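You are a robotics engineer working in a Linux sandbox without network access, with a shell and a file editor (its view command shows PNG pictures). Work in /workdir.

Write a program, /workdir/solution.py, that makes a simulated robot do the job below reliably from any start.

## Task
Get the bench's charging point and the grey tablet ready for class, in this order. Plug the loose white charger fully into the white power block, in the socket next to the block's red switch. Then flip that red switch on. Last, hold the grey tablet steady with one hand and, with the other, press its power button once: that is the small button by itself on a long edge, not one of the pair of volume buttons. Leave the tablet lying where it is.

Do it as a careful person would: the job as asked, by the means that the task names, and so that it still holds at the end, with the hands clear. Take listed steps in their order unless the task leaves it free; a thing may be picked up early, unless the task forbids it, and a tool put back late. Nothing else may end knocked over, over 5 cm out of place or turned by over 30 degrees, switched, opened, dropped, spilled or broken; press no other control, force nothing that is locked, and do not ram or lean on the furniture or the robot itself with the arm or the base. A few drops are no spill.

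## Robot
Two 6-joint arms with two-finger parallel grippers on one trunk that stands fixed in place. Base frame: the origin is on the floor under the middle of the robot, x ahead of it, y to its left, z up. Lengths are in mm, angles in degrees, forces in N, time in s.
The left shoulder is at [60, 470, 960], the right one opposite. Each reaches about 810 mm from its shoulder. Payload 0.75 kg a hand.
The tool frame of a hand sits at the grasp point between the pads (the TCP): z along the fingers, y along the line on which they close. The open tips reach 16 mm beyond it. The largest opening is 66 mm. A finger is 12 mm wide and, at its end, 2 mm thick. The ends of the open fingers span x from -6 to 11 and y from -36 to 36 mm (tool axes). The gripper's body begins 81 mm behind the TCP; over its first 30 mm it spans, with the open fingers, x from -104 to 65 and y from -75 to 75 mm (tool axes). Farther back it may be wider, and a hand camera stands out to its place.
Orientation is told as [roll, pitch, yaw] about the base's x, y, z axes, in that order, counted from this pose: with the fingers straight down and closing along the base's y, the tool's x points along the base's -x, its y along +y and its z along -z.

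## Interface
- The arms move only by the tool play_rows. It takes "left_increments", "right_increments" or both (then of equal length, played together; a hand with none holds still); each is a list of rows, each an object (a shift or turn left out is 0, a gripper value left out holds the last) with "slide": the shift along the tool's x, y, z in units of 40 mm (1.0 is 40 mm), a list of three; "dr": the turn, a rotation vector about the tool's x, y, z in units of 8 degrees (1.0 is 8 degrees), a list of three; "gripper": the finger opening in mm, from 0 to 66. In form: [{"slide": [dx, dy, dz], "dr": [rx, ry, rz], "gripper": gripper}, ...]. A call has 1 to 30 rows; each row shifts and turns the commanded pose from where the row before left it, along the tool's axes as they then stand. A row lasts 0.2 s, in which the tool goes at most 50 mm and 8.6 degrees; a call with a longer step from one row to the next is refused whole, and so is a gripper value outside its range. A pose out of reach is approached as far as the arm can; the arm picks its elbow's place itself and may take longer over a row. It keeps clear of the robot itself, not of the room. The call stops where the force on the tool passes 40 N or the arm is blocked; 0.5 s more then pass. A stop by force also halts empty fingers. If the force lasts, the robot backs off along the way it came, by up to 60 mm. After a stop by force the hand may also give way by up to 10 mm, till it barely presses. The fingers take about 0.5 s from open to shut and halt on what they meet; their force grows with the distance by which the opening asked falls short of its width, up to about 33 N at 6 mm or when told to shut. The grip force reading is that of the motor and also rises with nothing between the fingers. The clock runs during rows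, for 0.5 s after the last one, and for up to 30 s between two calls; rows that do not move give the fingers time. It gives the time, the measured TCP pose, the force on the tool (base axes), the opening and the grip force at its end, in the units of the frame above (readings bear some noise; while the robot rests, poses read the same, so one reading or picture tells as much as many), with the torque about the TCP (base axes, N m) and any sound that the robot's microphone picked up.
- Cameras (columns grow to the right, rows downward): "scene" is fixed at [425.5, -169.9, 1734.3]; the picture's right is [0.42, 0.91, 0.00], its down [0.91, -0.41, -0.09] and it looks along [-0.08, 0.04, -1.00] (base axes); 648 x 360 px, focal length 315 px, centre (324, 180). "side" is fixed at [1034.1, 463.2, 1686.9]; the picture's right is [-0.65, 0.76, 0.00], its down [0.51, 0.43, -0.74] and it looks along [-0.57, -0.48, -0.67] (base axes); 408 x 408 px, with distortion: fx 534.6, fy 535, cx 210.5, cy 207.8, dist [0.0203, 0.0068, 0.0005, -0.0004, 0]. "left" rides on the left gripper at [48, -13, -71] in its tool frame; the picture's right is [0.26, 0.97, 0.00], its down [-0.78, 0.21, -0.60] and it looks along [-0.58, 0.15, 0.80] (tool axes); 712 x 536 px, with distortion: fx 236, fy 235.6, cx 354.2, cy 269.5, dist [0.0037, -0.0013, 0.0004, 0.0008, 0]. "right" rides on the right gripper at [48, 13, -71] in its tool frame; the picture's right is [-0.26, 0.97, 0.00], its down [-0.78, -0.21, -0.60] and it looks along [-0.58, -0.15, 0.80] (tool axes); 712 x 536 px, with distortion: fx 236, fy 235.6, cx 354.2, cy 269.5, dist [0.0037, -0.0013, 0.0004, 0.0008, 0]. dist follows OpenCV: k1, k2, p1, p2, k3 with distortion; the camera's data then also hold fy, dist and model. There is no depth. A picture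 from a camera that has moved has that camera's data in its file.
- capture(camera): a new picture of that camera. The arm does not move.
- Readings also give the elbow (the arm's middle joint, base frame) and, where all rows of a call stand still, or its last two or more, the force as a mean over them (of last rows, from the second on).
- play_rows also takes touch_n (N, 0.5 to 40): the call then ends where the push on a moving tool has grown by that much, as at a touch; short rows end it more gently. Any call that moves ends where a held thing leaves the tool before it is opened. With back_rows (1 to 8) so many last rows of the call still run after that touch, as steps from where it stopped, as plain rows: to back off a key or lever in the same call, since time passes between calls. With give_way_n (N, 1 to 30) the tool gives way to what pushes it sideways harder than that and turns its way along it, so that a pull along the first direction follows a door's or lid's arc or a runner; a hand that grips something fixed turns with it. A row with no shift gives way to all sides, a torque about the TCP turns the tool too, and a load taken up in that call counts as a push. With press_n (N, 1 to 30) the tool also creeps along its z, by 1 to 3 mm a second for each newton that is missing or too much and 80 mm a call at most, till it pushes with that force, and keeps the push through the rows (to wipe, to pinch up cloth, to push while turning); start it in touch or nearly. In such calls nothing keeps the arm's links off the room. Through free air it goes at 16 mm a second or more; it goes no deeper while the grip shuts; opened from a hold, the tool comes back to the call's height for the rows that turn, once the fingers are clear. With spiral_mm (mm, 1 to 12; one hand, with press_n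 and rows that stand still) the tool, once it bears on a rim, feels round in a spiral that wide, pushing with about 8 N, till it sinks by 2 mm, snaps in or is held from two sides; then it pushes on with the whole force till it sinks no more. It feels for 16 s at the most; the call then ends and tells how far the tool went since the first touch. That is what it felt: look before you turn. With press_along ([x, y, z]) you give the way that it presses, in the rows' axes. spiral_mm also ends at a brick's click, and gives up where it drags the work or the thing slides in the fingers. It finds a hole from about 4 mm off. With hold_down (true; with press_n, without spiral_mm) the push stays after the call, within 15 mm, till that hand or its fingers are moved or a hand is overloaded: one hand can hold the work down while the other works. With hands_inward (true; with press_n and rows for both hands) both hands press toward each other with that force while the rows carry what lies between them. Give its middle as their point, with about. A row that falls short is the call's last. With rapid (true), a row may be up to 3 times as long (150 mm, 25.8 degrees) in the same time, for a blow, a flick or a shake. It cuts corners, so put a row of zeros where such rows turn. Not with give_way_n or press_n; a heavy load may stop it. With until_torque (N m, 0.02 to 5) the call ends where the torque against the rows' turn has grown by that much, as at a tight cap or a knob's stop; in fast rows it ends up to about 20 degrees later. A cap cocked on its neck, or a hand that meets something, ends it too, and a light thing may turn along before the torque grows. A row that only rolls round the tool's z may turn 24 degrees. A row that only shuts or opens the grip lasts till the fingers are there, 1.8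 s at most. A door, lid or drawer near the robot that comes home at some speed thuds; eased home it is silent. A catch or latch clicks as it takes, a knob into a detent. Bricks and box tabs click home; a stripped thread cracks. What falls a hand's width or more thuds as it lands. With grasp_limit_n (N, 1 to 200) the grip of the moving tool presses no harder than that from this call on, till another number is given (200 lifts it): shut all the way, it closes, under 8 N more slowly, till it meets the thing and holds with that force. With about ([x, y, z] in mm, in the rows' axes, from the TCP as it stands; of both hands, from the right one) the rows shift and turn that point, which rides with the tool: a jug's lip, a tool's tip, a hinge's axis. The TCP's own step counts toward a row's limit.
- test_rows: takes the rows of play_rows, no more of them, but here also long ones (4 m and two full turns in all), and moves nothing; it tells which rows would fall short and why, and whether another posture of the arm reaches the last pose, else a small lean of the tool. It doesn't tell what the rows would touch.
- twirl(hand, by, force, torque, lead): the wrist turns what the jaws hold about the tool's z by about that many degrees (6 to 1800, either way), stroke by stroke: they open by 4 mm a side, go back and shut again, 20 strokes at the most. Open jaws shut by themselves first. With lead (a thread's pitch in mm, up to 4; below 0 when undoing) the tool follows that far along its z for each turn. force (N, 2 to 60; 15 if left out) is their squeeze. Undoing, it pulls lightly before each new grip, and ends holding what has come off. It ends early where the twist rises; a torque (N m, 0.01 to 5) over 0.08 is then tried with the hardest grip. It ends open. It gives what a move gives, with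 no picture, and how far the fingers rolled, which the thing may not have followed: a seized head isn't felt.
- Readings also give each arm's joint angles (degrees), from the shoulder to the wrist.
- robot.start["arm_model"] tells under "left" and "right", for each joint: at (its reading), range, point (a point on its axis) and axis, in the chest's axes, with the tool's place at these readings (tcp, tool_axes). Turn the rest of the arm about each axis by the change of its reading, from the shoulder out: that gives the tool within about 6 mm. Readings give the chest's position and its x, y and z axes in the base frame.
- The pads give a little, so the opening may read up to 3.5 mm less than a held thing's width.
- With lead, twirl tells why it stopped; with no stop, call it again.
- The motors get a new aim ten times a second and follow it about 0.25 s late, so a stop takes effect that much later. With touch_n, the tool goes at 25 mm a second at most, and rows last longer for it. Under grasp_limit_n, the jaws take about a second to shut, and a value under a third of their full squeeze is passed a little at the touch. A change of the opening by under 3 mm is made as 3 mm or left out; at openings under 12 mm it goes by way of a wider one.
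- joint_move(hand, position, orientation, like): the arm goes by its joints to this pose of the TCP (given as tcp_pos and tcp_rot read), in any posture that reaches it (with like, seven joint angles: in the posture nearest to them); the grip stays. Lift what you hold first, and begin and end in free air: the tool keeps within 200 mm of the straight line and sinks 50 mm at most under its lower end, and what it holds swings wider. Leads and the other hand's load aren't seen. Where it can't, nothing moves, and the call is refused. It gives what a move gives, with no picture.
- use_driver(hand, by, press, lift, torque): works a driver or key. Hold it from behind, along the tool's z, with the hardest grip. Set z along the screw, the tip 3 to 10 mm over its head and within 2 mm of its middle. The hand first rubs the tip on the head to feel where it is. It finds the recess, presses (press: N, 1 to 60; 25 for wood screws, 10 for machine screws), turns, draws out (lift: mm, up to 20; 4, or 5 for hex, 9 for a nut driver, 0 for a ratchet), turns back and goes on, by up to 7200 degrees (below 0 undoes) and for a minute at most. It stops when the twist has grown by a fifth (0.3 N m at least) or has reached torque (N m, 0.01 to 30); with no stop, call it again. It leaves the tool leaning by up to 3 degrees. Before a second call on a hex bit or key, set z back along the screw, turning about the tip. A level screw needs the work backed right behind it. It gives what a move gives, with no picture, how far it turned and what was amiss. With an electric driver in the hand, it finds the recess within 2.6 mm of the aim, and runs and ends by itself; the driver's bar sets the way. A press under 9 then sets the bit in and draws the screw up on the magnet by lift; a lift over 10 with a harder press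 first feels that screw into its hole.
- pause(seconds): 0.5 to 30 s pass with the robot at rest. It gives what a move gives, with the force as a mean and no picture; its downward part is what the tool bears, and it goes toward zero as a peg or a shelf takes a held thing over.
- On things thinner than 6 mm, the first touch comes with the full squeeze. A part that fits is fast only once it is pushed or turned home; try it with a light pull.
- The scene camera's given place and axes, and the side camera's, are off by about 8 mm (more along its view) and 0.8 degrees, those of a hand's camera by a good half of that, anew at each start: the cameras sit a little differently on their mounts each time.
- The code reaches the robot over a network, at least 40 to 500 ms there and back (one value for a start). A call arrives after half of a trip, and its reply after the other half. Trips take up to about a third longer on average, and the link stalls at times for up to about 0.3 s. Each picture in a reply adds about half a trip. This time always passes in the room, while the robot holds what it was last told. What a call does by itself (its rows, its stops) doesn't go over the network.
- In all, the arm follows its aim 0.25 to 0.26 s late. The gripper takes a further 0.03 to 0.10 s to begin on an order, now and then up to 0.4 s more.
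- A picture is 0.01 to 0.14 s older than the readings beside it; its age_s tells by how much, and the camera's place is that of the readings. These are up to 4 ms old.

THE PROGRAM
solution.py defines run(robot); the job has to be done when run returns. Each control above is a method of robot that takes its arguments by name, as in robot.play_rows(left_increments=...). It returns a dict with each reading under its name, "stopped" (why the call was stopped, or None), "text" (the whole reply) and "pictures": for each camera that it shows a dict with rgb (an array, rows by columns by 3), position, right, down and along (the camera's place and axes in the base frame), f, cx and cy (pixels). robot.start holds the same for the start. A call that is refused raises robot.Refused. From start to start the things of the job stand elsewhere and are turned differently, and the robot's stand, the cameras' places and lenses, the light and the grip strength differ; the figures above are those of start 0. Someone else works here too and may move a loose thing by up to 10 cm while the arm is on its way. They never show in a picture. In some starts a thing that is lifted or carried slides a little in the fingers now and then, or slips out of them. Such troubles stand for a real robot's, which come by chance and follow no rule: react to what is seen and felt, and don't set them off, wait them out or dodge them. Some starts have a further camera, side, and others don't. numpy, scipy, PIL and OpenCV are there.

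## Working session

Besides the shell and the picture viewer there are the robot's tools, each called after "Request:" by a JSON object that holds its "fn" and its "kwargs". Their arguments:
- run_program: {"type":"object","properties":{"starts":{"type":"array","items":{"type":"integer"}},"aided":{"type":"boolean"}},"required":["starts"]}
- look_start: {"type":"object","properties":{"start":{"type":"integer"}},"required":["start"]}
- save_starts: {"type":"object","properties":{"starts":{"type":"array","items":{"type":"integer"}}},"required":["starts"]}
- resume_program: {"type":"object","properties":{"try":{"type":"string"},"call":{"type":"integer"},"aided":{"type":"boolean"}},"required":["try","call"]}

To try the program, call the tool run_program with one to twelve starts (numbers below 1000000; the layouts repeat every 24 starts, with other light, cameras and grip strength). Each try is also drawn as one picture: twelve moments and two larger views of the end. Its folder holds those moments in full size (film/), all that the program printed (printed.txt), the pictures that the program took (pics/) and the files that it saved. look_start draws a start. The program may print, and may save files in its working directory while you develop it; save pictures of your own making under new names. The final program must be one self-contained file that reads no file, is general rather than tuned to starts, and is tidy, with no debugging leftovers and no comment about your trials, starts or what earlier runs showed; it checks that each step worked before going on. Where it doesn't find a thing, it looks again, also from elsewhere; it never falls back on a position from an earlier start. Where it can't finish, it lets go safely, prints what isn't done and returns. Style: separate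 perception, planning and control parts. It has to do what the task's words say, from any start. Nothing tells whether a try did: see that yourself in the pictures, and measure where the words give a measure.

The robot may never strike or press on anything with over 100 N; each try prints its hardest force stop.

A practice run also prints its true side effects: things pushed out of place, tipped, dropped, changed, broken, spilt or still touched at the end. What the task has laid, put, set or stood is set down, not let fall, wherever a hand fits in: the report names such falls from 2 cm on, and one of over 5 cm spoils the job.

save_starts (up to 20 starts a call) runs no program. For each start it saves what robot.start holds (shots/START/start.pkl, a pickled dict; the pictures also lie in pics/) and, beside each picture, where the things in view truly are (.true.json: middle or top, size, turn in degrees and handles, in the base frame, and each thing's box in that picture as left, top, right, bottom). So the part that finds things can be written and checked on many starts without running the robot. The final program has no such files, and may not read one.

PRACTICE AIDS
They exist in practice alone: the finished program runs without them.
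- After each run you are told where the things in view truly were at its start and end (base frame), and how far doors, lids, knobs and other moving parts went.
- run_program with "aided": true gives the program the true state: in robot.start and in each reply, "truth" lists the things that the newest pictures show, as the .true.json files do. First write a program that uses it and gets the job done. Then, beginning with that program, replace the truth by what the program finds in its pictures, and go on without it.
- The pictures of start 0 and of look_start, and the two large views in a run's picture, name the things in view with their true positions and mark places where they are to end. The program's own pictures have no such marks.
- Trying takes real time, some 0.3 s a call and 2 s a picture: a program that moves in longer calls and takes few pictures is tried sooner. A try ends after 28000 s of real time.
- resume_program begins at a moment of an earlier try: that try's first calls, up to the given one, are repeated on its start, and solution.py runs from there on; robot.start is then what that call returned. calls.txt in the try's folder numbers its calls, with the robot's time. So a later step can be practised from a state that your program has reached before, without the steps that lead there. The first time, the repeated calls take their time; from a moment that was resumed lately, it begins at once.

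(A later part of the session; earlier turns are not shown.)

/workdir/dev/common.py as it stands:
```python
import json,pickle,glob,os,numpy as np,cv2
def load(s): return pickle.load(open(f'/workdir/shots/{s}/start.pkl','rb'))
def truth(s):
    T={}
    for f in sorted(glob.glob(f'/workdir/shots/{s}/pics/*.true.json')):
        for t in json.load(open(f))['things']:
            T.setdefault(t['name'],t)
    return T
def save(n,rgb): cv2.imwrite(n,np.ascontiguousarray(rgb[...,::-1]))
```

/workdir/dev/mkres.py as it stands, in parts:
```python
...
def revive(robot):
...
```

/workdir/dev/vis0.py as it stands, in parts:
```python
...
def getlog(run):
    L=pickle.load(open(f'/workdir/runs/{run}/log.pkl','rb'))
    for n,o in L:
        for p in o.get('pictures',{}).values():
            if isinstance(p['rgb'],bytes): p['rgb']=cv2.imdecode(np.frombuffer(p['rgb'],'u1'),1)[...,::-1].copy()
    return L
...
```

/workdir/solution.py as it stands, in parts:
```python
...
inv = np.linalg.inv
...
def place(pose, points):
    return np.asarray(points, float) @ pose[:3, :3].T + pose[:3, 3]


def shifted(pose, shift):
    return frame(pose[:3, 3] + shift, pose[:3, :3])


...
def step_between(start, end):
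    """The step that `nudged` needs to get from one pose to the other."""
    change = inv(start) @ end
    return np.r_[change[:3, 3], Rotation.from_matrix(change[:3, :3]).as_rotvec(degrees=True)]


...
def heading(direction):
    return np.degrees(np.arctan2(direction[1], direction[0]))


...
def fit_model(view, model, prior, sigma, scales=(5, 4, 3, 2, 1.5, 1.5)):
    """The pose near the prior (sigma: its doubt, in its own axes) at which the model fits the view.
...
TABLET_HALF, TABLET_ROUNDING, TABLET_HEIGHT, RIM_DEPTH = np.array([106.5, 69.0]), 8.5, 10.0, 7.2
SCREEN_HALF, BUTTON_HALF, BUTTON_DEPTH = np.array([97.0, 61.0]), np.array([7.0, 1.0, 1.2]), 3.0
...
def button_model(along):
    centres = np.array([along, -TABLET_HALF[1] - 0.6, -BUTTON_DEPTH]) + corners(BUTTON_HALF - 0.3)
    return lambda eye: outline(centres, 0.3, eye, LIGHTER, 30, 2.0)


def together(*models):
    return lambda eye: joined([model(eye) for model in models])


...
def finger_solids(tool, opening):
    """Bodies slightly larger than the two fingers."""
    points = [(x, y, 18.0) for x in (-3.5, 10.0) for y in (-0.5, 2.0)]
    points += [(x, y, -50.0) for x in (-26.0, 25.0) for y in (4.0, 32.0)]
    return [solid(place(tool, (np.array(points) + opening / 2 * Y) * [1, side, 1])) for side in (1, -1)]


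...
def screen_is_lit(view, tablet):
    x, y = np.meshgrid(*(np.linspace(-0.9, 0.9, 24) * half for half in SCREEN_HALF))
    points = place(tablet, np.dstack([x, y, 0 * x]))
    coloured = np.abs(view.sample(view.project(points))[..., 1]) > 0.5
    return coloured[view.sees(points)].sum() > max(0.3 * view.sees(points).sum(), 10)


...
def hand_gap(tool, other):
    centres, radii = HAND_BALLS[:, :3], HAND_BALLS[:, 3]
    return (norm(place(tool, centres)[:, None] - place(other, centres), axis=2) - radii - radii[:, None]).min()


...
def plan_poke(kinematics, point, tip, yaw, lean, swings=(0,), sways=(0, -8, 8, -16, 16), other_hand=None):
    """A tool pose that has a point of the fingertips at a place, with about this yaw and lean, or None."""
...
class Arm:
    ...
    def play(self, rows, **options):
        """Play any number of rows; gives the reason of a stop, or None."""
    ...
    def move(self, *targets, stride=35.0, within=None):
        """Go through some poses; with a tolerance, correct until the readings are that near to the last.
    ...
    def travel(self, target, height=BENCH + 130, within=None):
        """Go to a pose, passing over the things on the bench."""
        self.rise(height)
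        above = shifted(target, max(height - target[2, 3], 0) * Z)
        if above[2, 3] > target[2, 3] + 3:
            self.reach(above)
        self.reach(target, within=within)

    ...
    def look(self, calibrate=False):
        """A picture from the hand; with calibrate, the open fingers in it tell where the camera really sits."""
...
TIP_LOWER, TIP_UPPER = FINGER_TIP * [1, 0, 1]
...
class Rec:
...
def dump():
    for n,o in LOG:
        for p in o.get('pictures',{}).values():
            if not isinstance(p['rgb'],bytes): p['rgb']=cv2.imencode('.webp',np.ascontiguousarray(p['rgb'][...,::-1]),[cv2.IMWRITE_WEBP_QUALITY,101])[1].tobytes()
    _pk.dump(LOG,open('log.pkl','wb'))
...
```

```bash
cd /workdir; cat src/a_geometry.py src/c_models.py src/d_find.py; cat dev/rec.py
```

```text
"""Plug in the charger, switch the power block on, and press the grey tablet's power button.

The file has four parts: geometry, perception, planning and control; the job's steps come last.
Poses are 4x4 matrices in the base frame, lengths are in mm and angles in degrees.
"""
from collections import namedtuple
from itertools import chain, product, zip_longest

import cv2
import numpy as np
from scipy.ndimage import label as label_runs, median_filter
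from scipy.spatial import ConvexHull
from scipy.spatial.transform import Rotation

# ======================================================================================
# Geometry
# ======================================================================================

X, Y, Z = np.eye(3)
FINGERS_DOWN = np.diag([-1.0, 1.0, -1.0])
inv = np.linalg.inv
norm = np.linalg.norm


def unit(v):
    v = np.asarray(v, float)
    return v / np.maximum(norm(v, axis=-1, keepdims=True), 1e-9)


def frame(position=(0, 0, 0), rotation=np.eye(3)):
    pose = np.eye(4)
    pose[:3, :3], pose[:3, 3] = rotation, position
    return pose


def turn(axis, degrees):
    return Rotation.from_rotvec(np.asarray(axis) * degrees, degrees=True).as_matrix()


def place(pose, points):
    return np.asarray(points, float) @ pose[:3, :3].T + pose[:3, 3]


def shifted(pose, shift):
    return frame(pose[:3, 3] + shift, pose[:3, :3])


def nudged(pose, step):
    """The pose moved by a step (shift, rotation vector) along and about its own axes."""
    return pose @ frame(step[:3], turn(step[3:], 1.0))


def step_between(start, end):
    """The step that `nudged` needs to get from one pose to the other."""
    change = inv(start) @ end
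    return np.r_[change[:3, 3], Rotation.from_matrix(change[:3, :3]).as_rotvec(degrees=True)]


def gap(a, b):
    """Distance and angle between two poses."""
    step = step_between(a, b)
    return norm(step[:3]), norm(step[3:])


def heading(direction):
    return np.degrees(np.arctan2(direction[1], direction[0]))


def levelled(pose):
    return frame(pose[:3, 3], turn(Z, heading(pose[:3, 0])))


# ======================================================================================
# Perception: the shapes of the things
# ======================================================================================

# Power block: the origin is on the face of the socket next to the switch, x leads away from the switch.
BLOCK_HEIGHT = 51.0
SOCKET_PITCH, PLATE_HALF, RING_RADIUS, HOLE_RADIUS, PIN_OFFSET = 90.0, 41.0, 25.0, 2.6, 9.5
ROCKER_PIVOT, ROCKER_HALF, ROCKER_TILT = np.array([-80.0, 5.0, -9.0]), np.array([15.0, 10.0, 7.0]), 12.0

# Charger: the origin is the middle of its body, the pins point along -z and the lead along -x.
CHARGER_HALF, CHARGER_ROUNDING, PIN_LENGTH, PIN_RADIUS = np.array([22.0, 15.0, 22.0]), 4.0, 19.0, 2.0
PIN_TIPS, LEAD_ROOT = np.array([0.0, 0.0, -CHARGER_HALF[2] - PIN_LENGTH]), np.array([-22.0, 0.0, 5.0])
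SEATED_HEIGHT = 23.5

# Tablet: the origin is the middle of its screen, x runs along its long edges. It rests on a hump in
# the middle of its back, and so it rocks under a push elsewhere.
TABLET_HALF, TABLET_ROUNDING, TABLET_HEIGHT, RIM_DEPTH = np.array([106.5, 69.0]), 8.5, 10.0, 7.2
SCREEN_HALF, BUTTON_HALF, BUTTON_DEPTH = np.array([97.0, 61.0]), np.array([7.0, 1.0, 1.2]), 3.0


def rectangle(centre, half, look, spacing, inset=0.0, weight=1.0):
    """The four level edges round a centre, each shortened at both ends by the inset."""
    ring = centre + np.array([[-1, -1, 0], [1, -1, 0], [1, 1, 0], [-1, 1, 0]]) * np.r_[half, 0]
    parts = []
    for start, end in zip(ring, np.roll(ring, -1, 0)):
        trim = inset * unit(end - start)
        parts.append(segment(start + trim, end - trim, look, int(norm(end - start) / spacing), weight))
    return parts


def rocker_model(tilt):
    centres = place(frame(ROCKER_PIVOT, turn(Y, tilt)), corners(ROCKER_HALF - 1))

    def model(eye):
        edges = outline(centres, 1.0, eye, REDDER, 30)
        return only(edges, edges.point[:, 2] > ROCKER_PIVOT[2])
    return model


def block_model(tilt=-ROCKER_TILT):
    parts, rocker = [], rocker_model(tilt)
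    for centre in (np.zeros(3), SOCKET_PITCH * X):
        parts.append(circle(centre, RING_RADIUS, LINE, 40))
        parts += [circle(centre + side * PIN_OFFSET * Y, HOLE_RADIUS, DARKER, 10, 2.0) for side in (-1, 1)]
    return lambda eye: joined(parts + [rocker(eye)])


def charger_model(eye):
    parts = [outline(corners(CHARGER_HALF - CHARGER_ROUNDING), CHARGER_ROUNDING, eye, ANY, 120)]
    body = solid(corners(CHARGER_HALF - 0.5))
    for side in (-1, 1):
        centres = np.array([PIN_TIPS + PIN_RADIUS * Z, -CHARGER_HALF * Z]) + side * PIN_OFFSET * X
        pin = outline(centres, PIN_RADIUS, eye, ANY, 36, 1.5)
        parts.append(only(pin, ~hidden(pin.point, eye, body)))
    return joined(parts)


def tablet_model(eye):
    arc = circle(np.zeros(3), TABLET_ROUNDING - 1.5, ANY, 12).point
    core = corners(np.r_[TABLET_HALF - TABLET_ROUNDING, RIM_DEPTH / 2 - 1.5]) - RIM_DEPTH / 2 * Z
    rim = (core[:, None] + arc)[(core[:, None, :2] * arc[:, :2]).min(-1) > -1e-6]
    return joined(rectangle(np.zeros(3), SCREEN_HALF, DARKER, 6.0, 3.0) + [outline(rim, 1.5, eye, COOLER, 90, 0.7)])


def button_model(along):
    centres = np.array([along, -TABLET_HALF[1] - 0.6, -BUTTON_DEPTH]) + corners(BUTTON_HALF - 0.3)
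    return lambda eye: outline(centres, 0.3, eye, LIGHTER, 30, 2.0)


def together(*models):
    return lambda eye: joined([model(eye) for model in models])


# Finger: its outline from the tip back, in the tool's axes and for an opening of zero.
FINGER_TIP = np.array([[8.4, 0.3, 16.8], [-1.8, 0.15, 16.8]])
FINGER_SLOPES = np.array([[0.21, 0.415, -1.0], [-0.333, 0.084, -1.0]])


def finger_model(opening):
    parts = []
    for side in (1, -1):
        tip = FINGER_TIP + opening / 2 * Y
        ends = np.array([tip[0] + 40 * FINGER_SLOPES[0], tip[0], tip[1], tip[1] + 40 * FINGER_SLOPES[1]])
        ends = (ends * [1, side, 1])[::side]
        parts += [segment(a, b, DARKER, count) for a, b, count in zip(ends, ends[1:], (16, 5, 16))]
    edges = joined(parts)
    return lambda eye: edges


def finger_solids(tool, opening):
    """Bodies slightly larger than the two fingers."""
    points = [(x, y, 18.0) for x in (-3.5, 10.0) for y in (-0.5, 2.0)]
    points += [(x, y, -50.0) for x in (-26.0, 25.0) for y in (4.0, 32.0)]
    return [solid(place(tool, (np.array(points) + opening / 2 * Y) * [1, side, 1])) for side in (1, -1)]


def charger_solid(charger):
    return solid(place(charger, corners(CHARGER_HALF + 1.5)))


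# ======================================================================================
# Perception: spotting the things in a wide view
# ======================================================================================

BENCH = 705.0
BENCH_AREA = np.array([[140.0, -560.0], [860.0, 760.0]])
MAP_CELL = 2.5


class Map:
    """A view drawn onto a level plane: lightness, warmth and redness against those of the bench's wood."""

    def __init__(self, view, height):
        self.height = height
        x, y = (np.arange(low, high, MAP_CELL) for low, high in BENCH_AREA.T)
        points = np.dstack([*np.meshgrid(x, y), np.full((len(y), len(x)), height)])
        self.known = view.sees(points) & (unit(view.eye - points)[..., 2] > 0.45)
        colours = view.sample(view.project(points), 0.5)
        seen = colours[self.known] if self.known.any() else colours[0]
        low, high = np.percentile(seen[:, 1], [60, 90])
        self.light, self.warm, self.red = (colours - np.median(seen[(seen[:, 1] >= low) & (seen[:, 1] <= high)], 0)
                                           ).transpose(2, 0, 1)

    def turned(self, layer, yaw):
        """Running sums of the layer and of its known cells on a grid turned by the yaw, and the map onto it."""
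        size = int(np.hypot(*layer.shape))
        warp = cv2.getRotationMatrix2D((layer.shape[1] / 2, layer.shape[0] / 2), yaw, 1.0)
        warp[:, 2] += size / 2 - np.array(layer.shape[::-1]) / 2
        known = self.known.astype(np.float32)
        sums = cv2.integral(cv2.warpAffine(np.dstack([layer * known, known]), warp, (size, size)), sdepth=cv2.CV_32F)
        return sums, warp

    def spots(self, layer, inside, beside, yaws, floor, mask=None):
        """Level poses, best first, at which all inside boxes exceed all boxes beside them in a layer."""
        found = []
        rows, columns = np.nonzero(self.known if mask is None else mask & self.known)
        cells = np.c_[columns, rows, np.ones(len(rows))]
        for yaw in yaws if len(cells) else ():
            sums, warp = self.turned(layer, yaw)
            at = (cells @ warp.T).round().astype(int)

            def means(boxes):
                for box in boxes:
                    first, last = (np.clip(at + np.round(np.array(corner) / MAP_CELL).astype(int), 0, len(sums) - 1)
                                   for corner in (box[:2], box[2:]))
                    total = (sums[last[:, 1], last[:, 0]] + sums[first[:, 1], first[:, 0]]
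                             - sums[last[:, 1], first[:, 0]] - sums[first[:, 1], last[:, 0]])
                    yield total[:, 0] / np.maximum(total[:, 1], 1), total[:, 1] / np.maximum((last - first).prod(1), 1)

            within = [np.where(share > 0.4, mean, 0) for mean, share in means(inside)]
            around = [np.where(share > 0.3, mean, 0.3) for mean, share in means(beside)]
            score = (np.min(within, 0) + np.mean(within, 0) - np.max(around, 0) - np.mean(around, 0)) / 2
            found += [(score[i], yaw, *(BENCH_AREA[0] + MAP_CELL * cells[i, :2])) for i in np.argsort(-score)[:60]]
        poses = []
        for score, yaw, x, y in sorted(found, reverse=True):
            if score > floor and all(norm(pose[:2, 3] - [x, y]) > 60 for pose in poses):
                poses.append(frame([x, y, self.height], turn(Z, yaw)))
        return poses[:5]

    @property
    def bare(self):
        """How surely each cell shows no wood, from 0 to 1."""
        return np.clip(-self.warm / 0.3, 0, 1)

    @property
    def white(self):
        return self.bare * np.clip(0.7 + self.light / 0.3, 0, 1)


def free_room(view, points):
    """How far the bench is seen to be bare wood round each point."""
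    top = Map(view, BENCH)
    room = cv2.distanceTransform(((top.bare < 0.3) & top.known).astype(np.uint8), cv2.DIST_L2, 5) * MAP_CELL
    cells = np.clip((points[:, :2] - BENCH_AREA[0]) / MAP_CELL, 0, np.array(room.shape[::-1]) - 1).astype(int)
    return room[cells[:, 1], cells[:, 0]]


def margins(half_x, half_y, inner, outer):
    """The four boxes along the sides of a rectangle, between two distances from them."""
    return [(half_x + inner, -half_y, half_x + outer, half_y), (-half_x - outer, -half_y, -half_x - inner, half_y),
            (-half_x, half_y + inner, half_x, half_y + outer), (-half_x, -half_y - outer, half_x, -half_y - inner)]


def spot_block(view):
    """Poses of a long white block with a small red switch at one end."""
    top = Map(view, BENCH + BLOCK_HEIGHT)
    _, _, stats, centres = cv2.connectedComponentsWithStats((top.red > 0.4).astype(np.uint8))
    switch = np.zeros_like(top.known)
    for area, (column, row) in zip(stats[:, cv2.CC_STAT_AREA] * MAP_CELL ** 2, centres):
        if 200 < area < 1500:
            switch[round(row), round(column)] = True
    inside = [(-20, -35, 20, -18), (-20, 16, 20, 28), (45, -45, 190, -5), (45, -5, 190, 35)]
    beside = [(-20, -78, 190, -58), (-20, 48, 190, 68), (-100, -35, -60, 25)]
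    found = top.spots(top.white, inside, beside, range(0, 360, 3), 0.15, switch)
    return [pose @ frame(-ROCKER_PIVOT * [1, 1, 0]) for pose in found]


def spot_tablet(view):
    """Poses of a tablet that is neither of the wood's colour nor blue."""
    top = Map(view, BENCH + TABLET_HEIGHT)
    grey = top.bare * np.clip(1 + (top.warm + 0.65) / 0.1, -1, 1)
    every_other = np.zeros_like(top.known)
    every_other[::2, ::2] = grey[::2, ::2] > 0.3
    return top.spots(grey, margins(*TABLET_HALF - 4, -14, 0), margins(*TABLET_HALF, 5, 18), range(0, 180, 5), 0.2,
                     every_other)


def spot_charger(view):
    """Poses of a white lump of the charger's size."""
    top = Map(view, BENCH + 55)
    core = cv2.blur(top.white, (7, 7)) > 0.35
    inside = [(-18, -11, 0, 0), (0, -11, 18, 0), (-18, 0, 0, 11), (0, 0, 18, 11)]
    return top.spots(top.white, inside, margins(22, 15, 8, 18), range(0, 180, 15), 0.2, core)


# ======================================================================================
# Perception: measuring the things from near by
# ======================================================================================

def measure_block(view, rough):
    fit = fit_model(view, block_model(), rough, [10, 10, 8, 4, 4, 4])
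    return fit if fit.support > 0.65 and fit.seen > 90 else None


def measure_tablet(view, rough):
    fit = fit_model(view, tablet_model, rough, [10, 10, 6, 3, 3, 4])
    return fit if fit.support > 0.6 and fit.seen > 110 else None


def measure_charger(view, rough):
    fits = [fit_model(view, charger_model, frame(np.r_[rough[:2, 3], BENCH - PIN_TIPS[2]], turn(Z, yaw)),
                      [8, 8, 4, 1.5, 1.5, 15]) for yaw in range(0, 180, 45)]
    best = max(fits, key=lambda fit: fit.support)
    if best.support < 0.7 or best.seen < 90:
        return None
    ways = [best.pose, best.pose @ frame(rotation=turn(Z, 180))]
    return best._replace(pose=max(ways, key=lambda pose: lead_evidence(view, pose)))


def lead_evidence(view, charger):
    """How much paler than its sides the place is where the lead would leave the charger."""
    line = LEAD_ROOT - np.arange(4.0, 20.0)[:, None] * X
    line = line[~hidden(line, place(inv(charger), view.eye), solid(corners(CHARGER_HALF)))]
    if len(line) < 3:
        return 0.1
    middle, left, right = (view.sample(view.project(place(charger, line + side * Y))) @ [1, -1, 0]
                           for side in (0, 8, -8))
    return float(np.mean(middle - np.maximum(left, right)) + np.mean(middle - (left + right) / 2))


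def find_power_button(view, tablet):
    """Where along the tablet's -y edge a pale button sits by itself, or None."""
    along = np.arange(-95.0, 95.0)
    points = place(tablet, [[(x, -TABLET_HALF[1] - 0.3, z) for x in along] for z in np.arange(-6.0, -0.9, 0.5)])
    seen = view.sees(points).all(0)
    light = view.sample(view.project(points), 0.5)[..., 0]
    pale = cv2.blur(light - median_filter(light, (1, 61), mode="mirror"), (3, 3)).max(0) * seen
    marks, count = label_runs(pale > max(0.08, 0.45 * np.percentile(pale, 95)))
    runs = [along[marks == mark + 1] for mark in range(count)]
    buttons = np.array([run.mean() for run in runs if 7 <= len(run) <= 22])
    alone = [x for x in buttons if (np.abs(buttons - x) < 40).sum() == 1 and seen[np.abs(along - x) < 32].all()]
    return alone[0] if len(alone) == 1 and len(buttons) >= 3 else None


def screen_is_lit(view, tablet):
    x, y = np.meshgrid(*(np.linspace(-0.9, 0.9, 24) * half for half in SCREEN_HALF))
    points = place(tablet, np.dstack([x, y, 0 * x]))
    coloured = np.abs(view.sample(view.project(points))[..., 1]) > 0.5
    return coloured[view.sees(points)].sum() > max(0.3 * view.sees(points).sum(), 10)

import pickle as _pk, time as _tm
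np.set_printoptions(precision=2,suppress=True,linewidth=200)
LOG=[]; _NOTES=[]
def note(*a):
    _NOTES.append(' '.join(str(x) for x in a)); open('notes.txt','a').write(_NOTES[-1]+'\n')
class Rec:
    def __init__(s,r): s._r=r; s.truth={}; s.n=0; s.start=r.start; s.Refused=r.Refused; LOG.append(('start',r.start))
    def __getattr__(s,n):
        def f(**k):
            o=getattr(s._r,n)(**k); o['args']=k; LOG.append((n,o)); s.n=len(LOG)-1
            if o.get('truth'): s.truth={**getattr(s,'truth',{}),**{t['name']:t for t in o['truth'][::-1]}}
            return o
        return f
def dump():
    for n,o in LOG:
        for p in o.get('pictures',{}).values():
            if not isinstance(p['rgb'],bytes): p['rgb']=cv2.imencode('.webp',np.ascontiguousarray(p['rgb'][...,::-1]),[cv2.IMWRITE_WEBP_QUALITY,101])[1].tobytes()
    _pk.dump(LOG,open('log.pkl','wb'))
def tag(name,**k): LOG.append(('tag',dict(name=name,**k)))
def say(arm,t=''):
    o=arm.reply; extra=[l for l in o['text'].split('\n') if not l.startswith(('left','right','chest','clock'))]
    note(len([1 for n,_ in LOG if n not in('tag','start')]),t,'t',o['clock'],arm.pose[:3,3],'q',arm.joints.round(1),'F',arm.force,'w',arm.opening,o[arm.hand+'_gripper_force'],extra or '')

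_follow=Arm.follow
def _f(self,path,**k):
    q0,s0=self.joints.copy(),self.slack.copy(); r=_follow(self,path,**k); tag('follow',hand=self.hand,q0=q0,s0=s0,goal=path[-1],q=self.joints.copy(),slack=self.slack.copy(),n=len(path),k=k); return r
Arm.follow=_f
```

```bash
cd /workdir; cat src/m_plan.py; ls runs | tail -12; cat runs/034*/printed.txt | head -30
```

```text
# ======================================================================================
# Planning
# ======================================================================================

class Kinematics:
    """One arm's joints, from the model that the robot hands over at the start."""

    JOINTS = [0, 1, 3, 4, 5, 6]

    def __init__(self, start, hand):
        model = start["arm_model"][hand]
        chest = frame(start["chest position"], np.array(start["chest axes"]).T)
        self.zero = np.array(model["at"])[self.JOINTS]
        self.limits = np.array(model["range"])[self.JOINTS]
        self.points = place(chest, np.array(model["point"])[self.JOINTS])
        axes = unit(np.array(model["axis"])[self.JOINTS] @ chest[:3, :3].T)
        self.axes, self.crosses = axes, np.cross(np.eye(3), axes[:, None])
        self.tool = chest @ frame(model["tcp"], Rotation.from_matrix(np.array(model["tool_axes"]).T).as_matrix())
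        self.shoulder = self.points[1]

    def links(self, joints):
        """For each joint, how far all that follows it has moved from its place at the start."""
        moved, links = np.eye(4), []
        for angle, cross, point in zip(np.radians(joints - self.zero), self.crosses, self.points):
            rotation = np.eye(3) + np.sin(angle) * cross + (1 - np.cos(angle)) * cross @ cross
            moved = moved @ frame(point - rotation @ point, rotation)
            links.append(moved)
        return np.array(links)

    def forward(self, joints):
        return self.links(joints)[-1] @ self.tool

    def solve(self, pose, joints):
        """The joint angles near the given ones that reach the pose, or None."""
        joints, lever = np.array(joints, float), 200.0
        for _ in range(40):
            links = self.links(joints)
            tool = links[-1] @ self.tool
            twist = Rotation.from_matrix(pose[:3, :3] @ tool[:3, :3].T).as_rotvec()
            error = np.r_[pose[:3, 3] - tool[:3, 3], lever * twist]
            if norm(error) < 0.02:
                return joints
            axes = np.einsum("nij,nj->ni", links[:, :3, :3], self.axes)
            points = np.einsum("nij,nj->ni", links[:, :3, :3], self.points) + links[:, :3, 3]
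            slopes = np.hstack([np.cross(axes, tool[:3, 3] - points), lever * axes]).T
            change = np.degrees(np.linalg.solve(slopes.T @ slopes + 9 * np.eye(6), slopes.T @ error))
            joints += change * min(1.0, 15.0 / np.abs(change).max())
        return None

    def margin(self, joints):
        """Degrees left to the nearest joint limit, a straight elbow or a straight wrist."""
        if joints is None:
            return -1.0
        return min((joints - self.limits[:, 0]).min(), (self.limits[:, 1] - joints).min(),
                   joints[2] - 16.0, joints[4] - 8.0)

    def posture(self, pose):
        """The joint angles at a pose, with the elbow up and the forearm not rolled over."""
        wrist = place(pose, [0, 0, -200.0]) - self.shoulder
        joints = np.array([heading(wrist) * np.sign(self.axes[0, 2]), 35.0, 75.0, 0.0, 70.0, 0.0])
        twist = inv(self.forward(joints)) @ pose
        joints[5] = heading(twist[:3, 0]) * np.sign(self.axes[5] @ self.tool[:3, 2])
        joints = self.solve(pose, joints)
        if joints is not None:
            joints[5] = (joints[5] + 180) % 360 - 180
        return joints


class JointOffsets:
    """How far the joints truly stand from their readings, learnt from things that are seen to stand level."""

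    def __init__(self, kinematics):
        self.kinematics = kinematics
        self.values = np.zeros(6)
        self.doubt = np.diag(np.array([1.0, 0.5, 0.8, 3.0, 2.0, 2.5]) ** 2)

    def learn(self, readings, relative, spread, height):
        """Take in the pose of a level thing relative to the tool, with its spread and its known height."""
        def miss(values):
            pose = self.kinematics.forward(readings + values) @ relative
            return np.r_[np.degrees(pose[2, :2]), pose[2, 3] - height]

        error = miss(self.values)
        slopes = np.column_stack([(miss(self.values + 0.01 * axis) - error) / 0.01 for axis in np.eye(6)])
        noise = np.diag((1.5 * spread[[4, 3, 2]]) ** 2 + np.array([0.5, 0.5, 5.0]) ** 2)
        gain = self.doubt @ slopes.T @ inv(slopes @ self.doubt @ slopes.T + noise)
        self.values = self.values - gain @ error
        self.doubt = self.doubt - gain @ slopes @ self.doubt


def hand_axes(yaw, lean=0.0):
    """Fingers down and leaning toward the yaw direction, with the camera behind and below them."""
    return turn(Z, yaw) @ turn(Y, -lean) @ FINGERS_DOWN


def route(kinematics, joints, target, stride):
    """Joint angles, one set a row, that take the tool along a straight line to the target, or None."""
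    start = kinematics.forward(joints)
    distance, angle = gap(start, target)
    goal = kinematics.solve(target, joints) if angle < 20 and distance < 120 else kinematics.posture(target)
    if goal is None:
        return None
    count = int(max(distance / stride, angle / 6.0, np.abs(goal - joints).max() / 7.0)) + 1
    path = []
    for share in np.arange(1, count + 1) / count:
        blend = joints + share * (goal - joints)
        pose = kinematics.forward(blend)
        pose[:3, 3] = start[:3, 3] + share * (target[:3, 3] - start[:3, 3])
        solved = kinematics.solve(pose, blend)
        path.append(solved if kinematics.margin(solved) > -4 and np.abs(solved - blend).max() < 45 else blend)
    return path


# The open hand's bulk in the tool's axes, as balls (middle and radius).
HAND = np.array([(x, y, 16, 2) for x in (-6, 11) for y in (-36, 36)] + [(0, y, -50, 22) for y in (-48, 48)]
                + [(x, y, -96, 18) for x in (-25, 25) for y in (-62, 62)] + [(48, y, -71, 24) for y in (-13, 13)]
                + [(-80, y, -100, 30) for y in (-12, 12)] + [(0, 0, z, 50) for z in (-150, -200)], float)
# The same bulk, more roughly, for keeping the two hands apart.
HAND_BALLS = np.array([(-80.0, 0, -100, 32), (0, -50, -96, 34), (0, 0, -96, 34), (0, 50, -96, 34), (0, 0, -150, 45)])
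PADS = np.array([3.3, 0.0, 10.0])
STAND_FRONT, STAND_TOP = 185.0, 835.0


def hand_clearance(tool, floor):
    """How far the hand stays above a level and from the robot's stand."""
    points = place(tool, HAND[:, :3])
    to_stand = norm(np.maximum(points[:, ::2] - [STAND_FRONT, STAND_TOP], 0), axis=1)
    return (np.minimum(points[:, 2] - floor, to_stand) - HAND[:, 3]).min()


def hand_gap(tool, other):
    centres, radii = HAND_BALLS[:, :3], HAND_BALLS[:, 3]
    return (norm(place(tool, centres)[:, None] - place(other, centres), axis=2) - radii - radii[:, None]).min()


def with_point_at(axes, point, where):
    """The tool pose with these axes that brings a point of the hand to a place."""
    return frame(where - axes @ point, axes)


def backed(tool, distance, rise=0.0):
    return shifted(tool @ frame([0, 0, -distance]), rise * Z)


def best_of(options):
    """The plan with the highest merit among (merit, plan) pairs, or None."""
    return max(options, key=lambda option: option[0], default=(0, None))[1]


def ease(kinematics, poses):
    """The smallest joint margin over some poses."""
    return min(kinematics.margin(kinematics.posture(pose)) for pose in poses)


def plan_view(kinematics, point, distance, yaw=None, lean=10.0):
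    """A tool pose, as near to the wished yaw and lean as can be, whose camera sees a point from a distance."""
    outward = heading(point - kinematics.shoulder)
    options = []
    for swing, extra in product((0, -20, 20, -40, 40), (0, 10, 20, 30)):
        axes = hand_axes((outward if yaw is None else yaw) + swing, lean + extra)
        tool = with_point_at(axes, np.array([48.0, 0, -71]) + distance * unit([-0.16, 0, 1]), point)
        margin = ease(kinematics, [tool])
        if margin > 0 and hand_clearance(tool, BENCH + 80) > 15:
            options.append((min(margin, 8) - 0.1 * (abs(swing) + extra), tool))
    return best_of(options)


def pivoting(start, end, point):
    """Poses from one to the other, between which a point of the hand keeps to a straight line."""
    twist = step_between(start, end)[3:]
    count = int(norm(twist) / 7) + 1
    return [with_point_at(start[:3, :3] @ turn(twist, share), point,
                          (1 - share) * place(start, point) + share * place(end, point))
            for share in np.arange(1, count + 1) / count]


def side_grasp(lean=40.0, skew=0.0):
    """The tool's pose on the charger, with the pads on its broad sides and the camera away from the lead."""
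    return with_point_at(hand_axes(180 + skew, lean), PADS, -4 * Z)


def squared(hold):
    """The charger's pose in the hand once the pads lie flat on two of its faces."""
    across = hold[:3, np.abs(hold[1, :3]).argmax()]
    twist = np.cross(across * np.sign(across[1]), Y)
    return frame(hold[:3, 3] * [1, 0, 1], turn(unit(twist), np.degrees(np.arcsin(norm(twist)))) @ hold[:3, :3])


def entry_pose(block, yaw, sway):
    """The charger with its pins' tips at the holes, leaning toward the switch's end of the block."""
    return block @ frame(rotation=turn(Y, -sway) @ turn(Z, yaw)) @ frame(-PIN_TIPS)


def plan_sway(kinematics, block, yaw, tool, least=0.0):
    """The least lean of the held charger with which the arm has reach to spare at the socket, or None."""
    for sway in np.arange(least, 10.1, 1.0):
        entry = entry_pose(block, yaw, sway) @ tool
        if ease(kinematics, [shifted(entry, -13 * Z), shifted(entry, 35 * Z)]) > 4.5:
            return sway
    return None


def plan_grasp(kinematics, charger):
    """The tool's pose on the charger with which to take it, or None."""
    options = []
    for lean, skew in product(range(-40, 45, 5), (0, -7, 7, -14, 14)):
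        pick = charger @ side_grasp(lean, skew)
        clearance = min(hand_clearance(pose, BENCH) for pose in (pick, backed(pick, 65, 15)))
        margin = ease(kinematics, [pick, backed(pick, 65, 15), backed(pick, 0, 70)]) if clearance > 6 else -1.0
        if margin > 0:
            merit = min(margin, 8) + 0.4 * min(clearance, 20) + 0.1 * lean - 0.3 * abs(skew)
            options.append((merit, side_grasp(lean, skew)))
    return best_of(options)


def plan_rest(kinematics, overview, block, yaw, tool):
    """A free place beyond the block's end where the charger can stand while the hand shifts its grasp, or None."""
    points = place(block, list(product((-230, -260, -290), (-15, 10, 35, 60), [0])))
    options = []
    for point, room in zip(points, free_room(overview, points)):
        rest = levelled(block) @ frame(rotation=turn(Z, yaw))
        rest[:3, 3] = point[0], point[1], BENCH - PIN_TIPS[2]
        margin = ease(kinematics, [rest @ tool, backed(rest @ tool, 0, 70), rest @ side_grasp()])
        if margin > 0:
            options.append((min(margin, 12) + 0.3 * min(room, 70), rest))
    return best_of(options)


def plan_poke(kinematics, point, tip, yaw, lean, swings=(0,), sways=(0, -8, 8, -16, 16), other_hand=None):
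    """A tool pose that has a point of the fingertips at a place, with about this yaw and lean, or None."""
    options = []
    for extra, swing, sway in product((0, -4, 4, 8, 12), swings, sways):
        tool = with_point_at(turn(Z, yaw + swing) @ turn(X, sway) @ hand_axes(0, lean + extra), tip, point)
        room = 35.0 if other_hand is None else min(hand_gap(tool, other_hand), 35.0)
        margin = ease(kinematics, [tool, backed(tool, 0, 60)]) if room > 12 else -1.0
        if margin > 0:
            merit = min(margin, 12) + 0.3 * room - 0.4 * abs(extra) - 0.15 * abs(sway) - 0.1 * abs(swing)
            options.append((merit, tool))
    return best_of(options)
031_start1
031_start10
031_start19
031_start9
032_start100
032_start101
032_start102
032_start103
032_start104
032_start105
033_start100
034_start100
start 29 [ 79.02 -78.01  -3.15]
3 -5 [ 78.42 -78.27  -4.17] in [ 79.86 -70.31  -5.41] [-13.7 -16.1   5.9] [] 35 out [ 78.33 -75.    -3.21] ['click'] 30
5 -5 [ 78.51 -78.33  -3.86] in [ 81.46 -69.    -5.56] [-14.  -18.9   7.8] ['click'] 0 out [ 76.88 -74.3   -3.92] [] 0
7 -5 [ 77.48 -79.17  -5.58] in [ 79.71 -67.66  -5.54] [-12.9 -18.5   8. ] ['click'] 36 out [ 75.36 -75.8   -5.35] [] 29
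5 -7 [ 78.3  -78.62  -4.05] in [ 81.25 -67.49  -5.62] [-14.1 -17.1   6.6] [] 0 out [ 78.25 -75.97  -5.13] [] 0
7 -7 [ 78.42 -77.08  -3.24] in [ 82.63 -68.5   -5.64] [-13.4 -20.3  11.6] [] 0 out [ 75.26 -73.45  -5.25] ['click'] 30
7 -7 [ 77.94 -77.76  -3.18] in [ 81.36 -66.18  -5.49] [-13.9 -17.1   8. ] ['click'] (0, 0) out [ 75.54 -74.87  -4.66] [] 0
7 -7 [ 78.64 -77.41  -4.65] in [ 80.78 -66.4   -5.79] [-14.1 -17.8   8.9] [] 0 out [ 75.39 -75.16  -4.24] [] 0
Traceback (most recent call last):
  File "solution.py", line 1476, in run
    dump()
    ~~~~^^
  File "solution.py", line 1436, in dump
    if not isinstance(p['rgb'],bytes): p['rgb']=cv2.imencode('.webp',np.ascontiguousarray(p['rgb'][...,::-1]),[cv2.IMWRITE_WEBP_QUALITY,101])[1].tobytes()
                      ~^^^^^^^
TypeError: 'NoneType' object is not subscriptable
```

```bash
cd /workdir/dev; cat lib.py | head -40; cat > t36.py <<'E'
from lib import *
for r in sys.argv[1:]:
    L=getlog(r); n=-1; rows=[]
    for name,o in L:
        if name=='tag': continue
        n+=1
        b=''
        if o.get('pictures'):
            for c,p in o['pictures'].items():
                if c in('left','right','scene') and p['rgb'] is not None:
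                    im=p['rgb']
                    if isinstance(im,bytes): im=cv2.imdecode(np.frombuffer(im,np.uint8),1)[...,::-1]
                    im=im.astype(int); b+=' %s:%d'%(c,((im[...,2]-im[...,0]>70)&(im[...,1]-im[...,0]>40)).mean()*1000)
        a=o.get('args',{})
        rows.append((n,name,o.get('clock'),len(a.get('right_increments',[])),o.get('right_tcp_pos'),o.get('heard'),b))
    print(r)
    for x in rows[-22:]: print(x)
E
python3 t36.py 032_start100 032_start103
```

```text
import glob,pickle,json,sys
for _f in sorted(glob.glob('/workdir/src/[a-y]_*.py')): exec(compile(open(_f).read(),_f,'exec'),globals())
from common import load,truth,save
from vis0 import pics,getlog
np.set_printoptions(precision=2,suppress=True,linewidth=200)
def toolpose(o,h): return frame(o[h+'_tcp_pos'],Rotation.from_euler('xyz',o[h+'_tcp_rot'],degrees=True).as_matrix()@FINGERS_DOWN)
def draw(view,model,pose,im=None,k=1,col=(0,255,0)):
    if im is None: im=cv2.resize(view.rgb,None,fx=k,fy=k,interpolation=cv2.INTER_CUBIC)
    e=visible_edges(view,model,pose); P=place(pose,e.point); u=(view.project(P)+.5)*k-.5; n=view.outward(P,e.along@pose[:3,:3].T)
    for a,b in zip(u,n): cv2.line(im,tuple((a*16).astype(int)),tuple(((a+b*4)*16).astype(int)),col,1,cv2.LINE_AA,4)
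    return im
def crop(im,c,w,h,k=1): return cv2.getRectSubPix(im,(w,h),(float(c[0]*k),float(c[1]*k)))
def grid(ims,cols,name='/workdir/dev/a.png'):
    ims=list(ims)
    while len(ims)%cols: ims.append(ims[0]*0)
    save(name,np.vstack([np.hstack(ims[i:i+cols]) for i in range(0,len(ims),cols)]))
def label(im,t): cv2.putText(im,str(t),(3,14),0,.45,(0,0,0),3);cv2.putText(im,str(t),(3,14),0,.45,(255,255,0),1); return im
032_start100
(104, 'capture', None, 0, None, None, ' right:0')
(105, 'play_rows', 181.1, 4, [373.7, -22.7, 778.5], None, '')
(106, 'capture', None, 0, None, None, ' right:0')
(107, 'play_rows', 182.8, 2, [376.1, -17.2, 743.9], None, '')
(108, 'capture', None, 0, None, None, ' right:0')
(109, 'play_rows', 185.0, 2, [377.3, -16.1, 743.6], None, '')
(110, 'play_rows', 186.6, 4, [376.3, -14.9, 727.0], None, '')
(111, 'play_rows', 187.4, 1, [375.0, -16.4, 724.8], None, '')
(112, 'play_rows', 189.7, 8, [373.2, -16.6, 724.0], None, '')
(113, 'play_rows', 190.6, 1, [374.0, -17.8, 724.0], None, '')
(114, 'play_rows', 191.5, 1, [375.9, -17.8, 725.3], None, '')
(115, 'play_rows', 192.5, 1, [375.2, -17.0, 726.3], None, '')
(116, 'play_rows', 195.0, 9, [375.1, -16.6, 726.1], 'click', '')
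(117, 'play_rows', 196.9, 6, [375.6, -41.3, 796.4], None, '')
(118, 'play_rows', 198.4, 2, [374.5, -43.0, 796.2], None, '')
(119, 'capture', None, 0, None, None, ' right:0')
(120, 'play_rows', 200.4, 0, [374.7, -42.8, 797.1], None, '')
(121, 'play_rows', 201.4, 1, [376.5, -41.1, 810.9], None, '')
(122, 'play_rows', 202.7, 0, [376.2, -41.2, 811.2], None, '')
(123, 'play_rows', 207.0, 0, [377.0, -40.8, 812.9], None, '')
(124, 'play_rows', 207.8, 1, [376.8, -41.4, 837.6], None, '')
(125, 'play_rows', 211.7, 16, [328.4, -398.1, 979.9], None, '')
032_start103
(120, 'play_rows', 165.9, 0, [327.2, -392.3, 977.6], None, '')
(121, 'play_rows', 170.0, 14, [411.0, -8.9, 835.0], None, '')
(122, 'play_rows', 170.8, 1, [410.9, -0.2, 821.6], None, '')
(123, 'play_rows', 171.6, 1, [410.0, 1.7, 822.4], None, '')
(124, 'capture', None, 0, None, None, ' right:0')
(125, 'play_rows', 173.3, 4, [423.8, 19.6, 774.5], None, '')
(126, 'capture', None, 0, None, None, ' right:0')
(127, 'play_rows', 174.8, 2, [421.7, 31.2, 743.8], None, '')
(128, 'capture', None, 0, None, None, ' right:0')
(129, 'play_rows', 176.5, 2, [422.5, 32.8, 744.8], None, '')
(130, 'play_rows', 177.8, 3, [422.1, 33.2, 726.2], None, '')
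(131, 'play_rows', 178.6, 1, [422.8, 33.2, 727.3], None, '')
(132, 'play_rows', 181.0, 9, [421.9, 34.5, 725.7], 'click, click', '')
(133, 'play_rows', 182.8, 6, [422.5, 7.4, 795.0], None, '')
(134, 'play_rows', 184.1, 2, [422.2, 5.5, 794.8], None, '')
(135, 'capture', None, 0, None, None, ' right:0')
(136, 'play_rows', 185.6, 0, [422.2, 5.4, 795.1], None, '')
(137, 'play_rows', 186.4, 1, [421.1, 4.5, 803.1], None, '')
(138, 'play_rows', 187.4, 0, [421.2, 4.7, 803.5], None, '')
(139, 'play_rows', 191.4, 0, [422.0, 5.4, 805.9], None, '')
(140, 'play_rows', 192.4, 2, [420.4, 3.9, 836.4], None, '')
(141, 'play_rows', 195.6, 13, [327.5, -388.7, 978.3], None, '')
```

```bash
cd /workdir; sed -n 96,112p runs/032_start100/calls.txt | cut -c1-160; tail -14 runs/032_start100/notes.txt | cut -c1-260; cat src/b_view.py | sed -n 1,110p
```

```text
96 164.9 s capture
97 166.6 s play_rows
98 167.4 s play_rows
99 168.9 s play_rows
100 172.6 s play_rows
101 177.2 s play_rows
102 178.0 s play_rows
103 179.0 s play_rows
104 179.2 s capture
105 181.1 s play_rows
106 181.3 s capture
107 182.8 s play_rows
108 182.9 s capture
109 185.0 s play_rows
110 186.6 s play_rows
111 187.4 s play_rows
112 189.7 s play_rows
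  switch 0.91 0.26666666666666666 0.7114511979253668 None
  button (0.93, 178, array([-2.31,  3.27, -0.55,  0.21, -0.58,  0.01])) 78.5
  holdfit 0.99 114 [-2.98 -1.73  1.71 -0.33  0.67 -0.54] [ 0.    0.13  0.36 -4.22  1.96 -0.17] -90.0 35.999999999999986
99 touch[0.59 0.03 0.46] t 168.9 [306.54  86.1  734.34] q [  47.3   36.7  115.9   97.4   21.7 -128.9] F [-7.2  6.8  7.8] w 66.0 0.0 
100 hold[ 3.21 -2.36 -1.31] t 172.6 [309.16  83.71 732.57] q [  46.8   37.7  116.7  107.7   23.6 -138.8] F [-0.9  3.7 24.1] w 66.0 0.1 
  presser 84.04668119853015 26.967193520621304 43.508448203185324
  near 0.63 191 0.4 [ 4.35 -8.15 -0.27 -0.91 -0.73  2.25] [0.29 0.58 0.54 0.27 0.44 0.35] None
  near 0.94 181 1.0 [ 0.39 -2.44 -0.36  1.02  0.64 -1.34] [0.14 0.38 0.32 0.27 0.18 0.14] None
  near 0.85 174 1.0 [-0.2  -0.7  -0.27 -0.01  0.07 -0.  ] [0.15 0.32 0.27 0.22 0.13 0.13] None
  start [ 78.64 -77.08  -4.69] [2.7 1.4 3. ]
112 tap2 t 189.7 [373.97 -17.7  723.22] q [ 45.9  56.7  68.7  33.9  54.8 -63. ] F [15.  16.8 -9.2] w 0.0 17.8 
  start [ 78.82 -77.61  -3.15] [-2.2 -2.5 -5. ]
116 tap4 t 195.0 [375.86 -17.69 725.32] q [ 45.7  56.4  69.   34.1  54.3 -63.7] F [14.8 16.2 -9.2] w 0.0 18.1 ['heard: click']
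lit False


# ======================================================================================
# Perception: pictures, and fitting a model's edges to them
# ======================================================================================

# An edge point has a place, a direction (the inside lies to its left), a look and a weight.
Edges = namedtuple("Edges", "point along look weight")
Fit = namedtuple("Fit", "pose support seen spread")

# Looks: how (lightness, warmth, redness) inside differ from outside, scaled to a clear edge.
DARKER, LIGHTER, REDDER, COOLER, ANY, LINE = range(6)
CONTRAST = np.array([[-5, 0, 0], [5, 0, 0], [0, 0, 6], [0, -8, 0], [8, 14, 0], [-25, 0, 0]], np.float32)


def joined(parts):
    return Edges(*(np.concatenate(column) for column in zip(*parts)))


def segment(start, end, look, count, weight=1.0):
    start, end = np.asarray(start, float), np.asarray(end, float)
    share = (np.arange(count)[:, None] + 0.5) / count
    return Edges(start + share * (end - start), np.tile(unit(end - start), (count, 1)),
                 np.full(count, look), np.full(count, weight))


def circle(centre, radius, look, count, weight=1.0):
    angle = np.arange(count) * 2 * np.pi / count
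    outward = np.c_[np.cos(angle), np.sin(angle), np.zeros(count)]
    return Edges(centre + radius * outward, np.cross(Z, outward), np.full(count, look), np.full(count, weight))


def only(edges, kept):
    return Edges(*(column[kept] for column in edges))


def corners(half):
    return np.array(list(product((-1, 1), repeat=3))) * half


def outline(centres, radius, eye, look, count, weight=1.0):
    """The outline of the convex body that equal balls span, as seen from a point."""
    ahead = unit(centres.mean(0) - eye)
    right = unit(np.cross(ahead, np.eye(3)[np.abs(ahead).argmin()]))
    down = np.cross(ahead, right)
    rays = unit(centres - eye)[:, None]
    sine = np.minimum(radius / norm(centres - eye, axis=1), 0.99)[:, None, None]
    angle = np.arange(32)[:, None] * np.pi / 16
    sideways = unit(np.cross(rays, np.cos(angle) * right + np.sin(angle) * down))
    rim = (centres[:, None] + radius * (np.sqrt(1 - sine ** 2) * sideways - sine * rays) - eye).reshape(-1, 3)
    ring = ConvexHull(rim @ np.c_[right, -down] / np.maximum(rim @ ahead, 1.0)[:, None]).vertices
    rim = rim[np.r_[ring, ring[0]]]
    way = np.r_[0, np.cumsum(norm(np.diff(unit(rim), axis=0), axis=1))]
    stations = (np.arange(count) + 0.5) / count * way[-1]
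    spread = np.c_[rim, np.ones(len(rim))] / norm(rim, axis=1)[:, None]
    blend = np.column_stack([np.interp(stations, way, column) for column in spread.T])
    along = unit(np.diff(rim, axis=0))[np.searchsorted(way, stations) - 1]
    return Edges(eye + blend[:, :3] / blend[:, 3:], along, np.full(count, look), np.full(count, weight))


def solid(points):
    """The faces of the convex body with these corners."""
    return np.unique(ConvexHull(points).equations.round(6), axis=0)


def hidden(points, eye, faces):
    """Which points lie in or behind a convex body."""
    slope = (points - eye) @ faces[:, :3].T
    crossing = -(faces[:, :3] @ eye + faces[:, 3]) / np.where(slope == 0, 1e-9, slope)
    return np.where(slope < 0, crossing, 0).max(-1) < np.minimum(np.where(slope >= 0, crossing, 1).min(-1), 1)


class View:
    """A picture with its camera's pose and the convex bodies that block its sight."""

    def __init__(self, picture, pose=None, blockers=()):
        axes = np.column_stack([picture["right"], picture["down"], picture["along"]])
        self.pose = frame(picture["position"], Rotation.from_matrix(axes).as_matrix()) if pose is None else pose
        self.focal = np.array([picture["f"], picture.get("fy", picture["f"])])
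        self.centre = np.array([picture["cx"], picture["cy"]]) - 0.5
        self.distortion = picture.get("dist", np.zeros(5))
        self.blockers = list(blockers)
        self.rgb = np.asarray(picture["rgb"])
        red, green, blue = np.log(self.rgb.astype(np.float32) + 12).transpose(2, 0, 1)
        self.channels = np.dstack([(red + green + blue) / 3, red - blue, red - green])
        self.blurred = {}

    @property
    def eye(self):
        return self.pose[:3, 3]

    def project(self, points):
        local = (points - self.eye) @ self.pose[:3, :3]
        depth = np.maximum(local[..., 2], 1e-3)
        x, y = local[..., 0] / depth, local[..., 1] / depth
        k1, k2, p1, p2, k3 = self.distortion
        r = np.minimum(x * x + y * y, 4.0)
        gain = 1 + r * (k1 + r * (k2 + r * k3))
        bent = np.stack([x * gain + 2 * p1 * x * y + p2 * (r + 2 * x * x),
                         y * gain + 2 * p2 * x * y + p1 * (r + 2 * y * y)], -1)
        return np.clip(bent * self.focal + self.centre, -1e4, 1e4)

    def sees(self, points, border=3):
        """Which points are inside the picture with no blocker before them."""
        pixels = self.project(points)
        seen = ((pixels >= border) & (pixels < np.array(self.rgb.shape[1::-1]) - border)).all(-1)
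        for faces in self.blockers:
            seen &= ~hidden(points, self.eye, faces)
        return seen
```

```bash
cd /workdir/dev; sed -i 's/robot.start.setdefault(.pictures.,{}).setdefault(.scene.,None)/robot.start.setdefault("pictures",{})/' mkres.py
cat > e13.py <<'E'
def bl(view):
    r=view.rgb.astype(int); return int(((r[...,2]-r[...,0]>70)&(r[...,1]-r[...,0]>40)).mean()*1000)
def run(robot):
    robot=Rec(robot); job=revive(robot); arm=job.right; holder=job.left; button=78.5; self=job
    side=np.sign(button); tip=TIP_UPPER+side*(arm.OPEN/2+1)*Y
    face = np.array([button, -TABLET_HALF[1] - 1.5, -BUTTON_DEPTH - 1.0])
    tool = plan_poke(arm.kinematics, place(self.tablet, face), tip, heading(self.tablet[:3, 1]), 22.0,
                         swings=range(-10, 21, 10), sways=(-8*side,), other_hand=holder.pose)
    tool = inv(self.tablet) @ tool
    print('tips',place(tool,tip),place(tool,tip*[1,-1,1]),place(tool,TIP_LOWER+side*34*Y),place(tool,TIP_LOWER-side*34*Y),hand_gap(self.tablet@tool,holder.pose))
    def before(distance, height=0.0): return self.tablet @ shifted(tool, [0, -distance, height])
    def sight(doubt):
        view = arm.look()
        view.blockers += finger_solids(holder.pose, holder.opening)
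        fit = fit_model(view, together(tablet_model, button_model(button)), self.tablet, doubt)
        return view,fit
    arm.travel(before(45, 95))
    for distance, height, doubt in ((45, 95, [10, 10, 6, 2, 2, 4]), (18, 50, [3, 3, 3, 1, 1, 1.5]), (10, 18, [2, 2, 2, 0.5, 0.5, 0.7])):
        arm.move(before(distance, height), stride=20.0, within=1 + height / 10)
        view,fit=sight(doubt); print('near',round(fit.support,2),fit.seen,step_between(self.tablet,fit.pose))
        self.tablet = fit.pose
    for h in (-1.5,-0.5,-2.5,0.5):
        arm.move(before(6,h), stride=6.0, within=1.2)
        view,fit=sight([1,1,1,.3,.3,.5]); self.tablet=fit.pose; was=bl(view)>12
        print('h',h,round(fit.support,2),fit.seen,place(inv(fit.pose)@arm.pose,tip),bl(view),screen_is_lit(view,fit.pose))
        total=0
        for step in (4,)+(1.5,)*10:
            arm.heard=[]; total+=step
            arm.play([{'dr':[0,0,side*step/8]}])
            view,fit=sight([1,1,1,.3,.3,.5])
            print('  ',total,arm.joints[3:],place(inv(self.tablet)@arm.pose,tip),place(inv(fit.pose)@arm.pose,tip),bl(view),screen_is_lit(view,fit.pose),arm.heard)
            if (bl(view)>12)!=was: break
        arm.heard=[]
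        arm.play([{'dr':[0,0,-side*total/16]}]*2); view,fit=sight([1,1,1,.3,.3,.5])
        print('  out',place(inv(fit.pose)@arm.pose,tip),bl(view),arm.heard)
    dump()
E
python3 mkres.py 032_start100 100 e13.py; python3 -m py_compile ../solution.py
```

```text
(no output)
```

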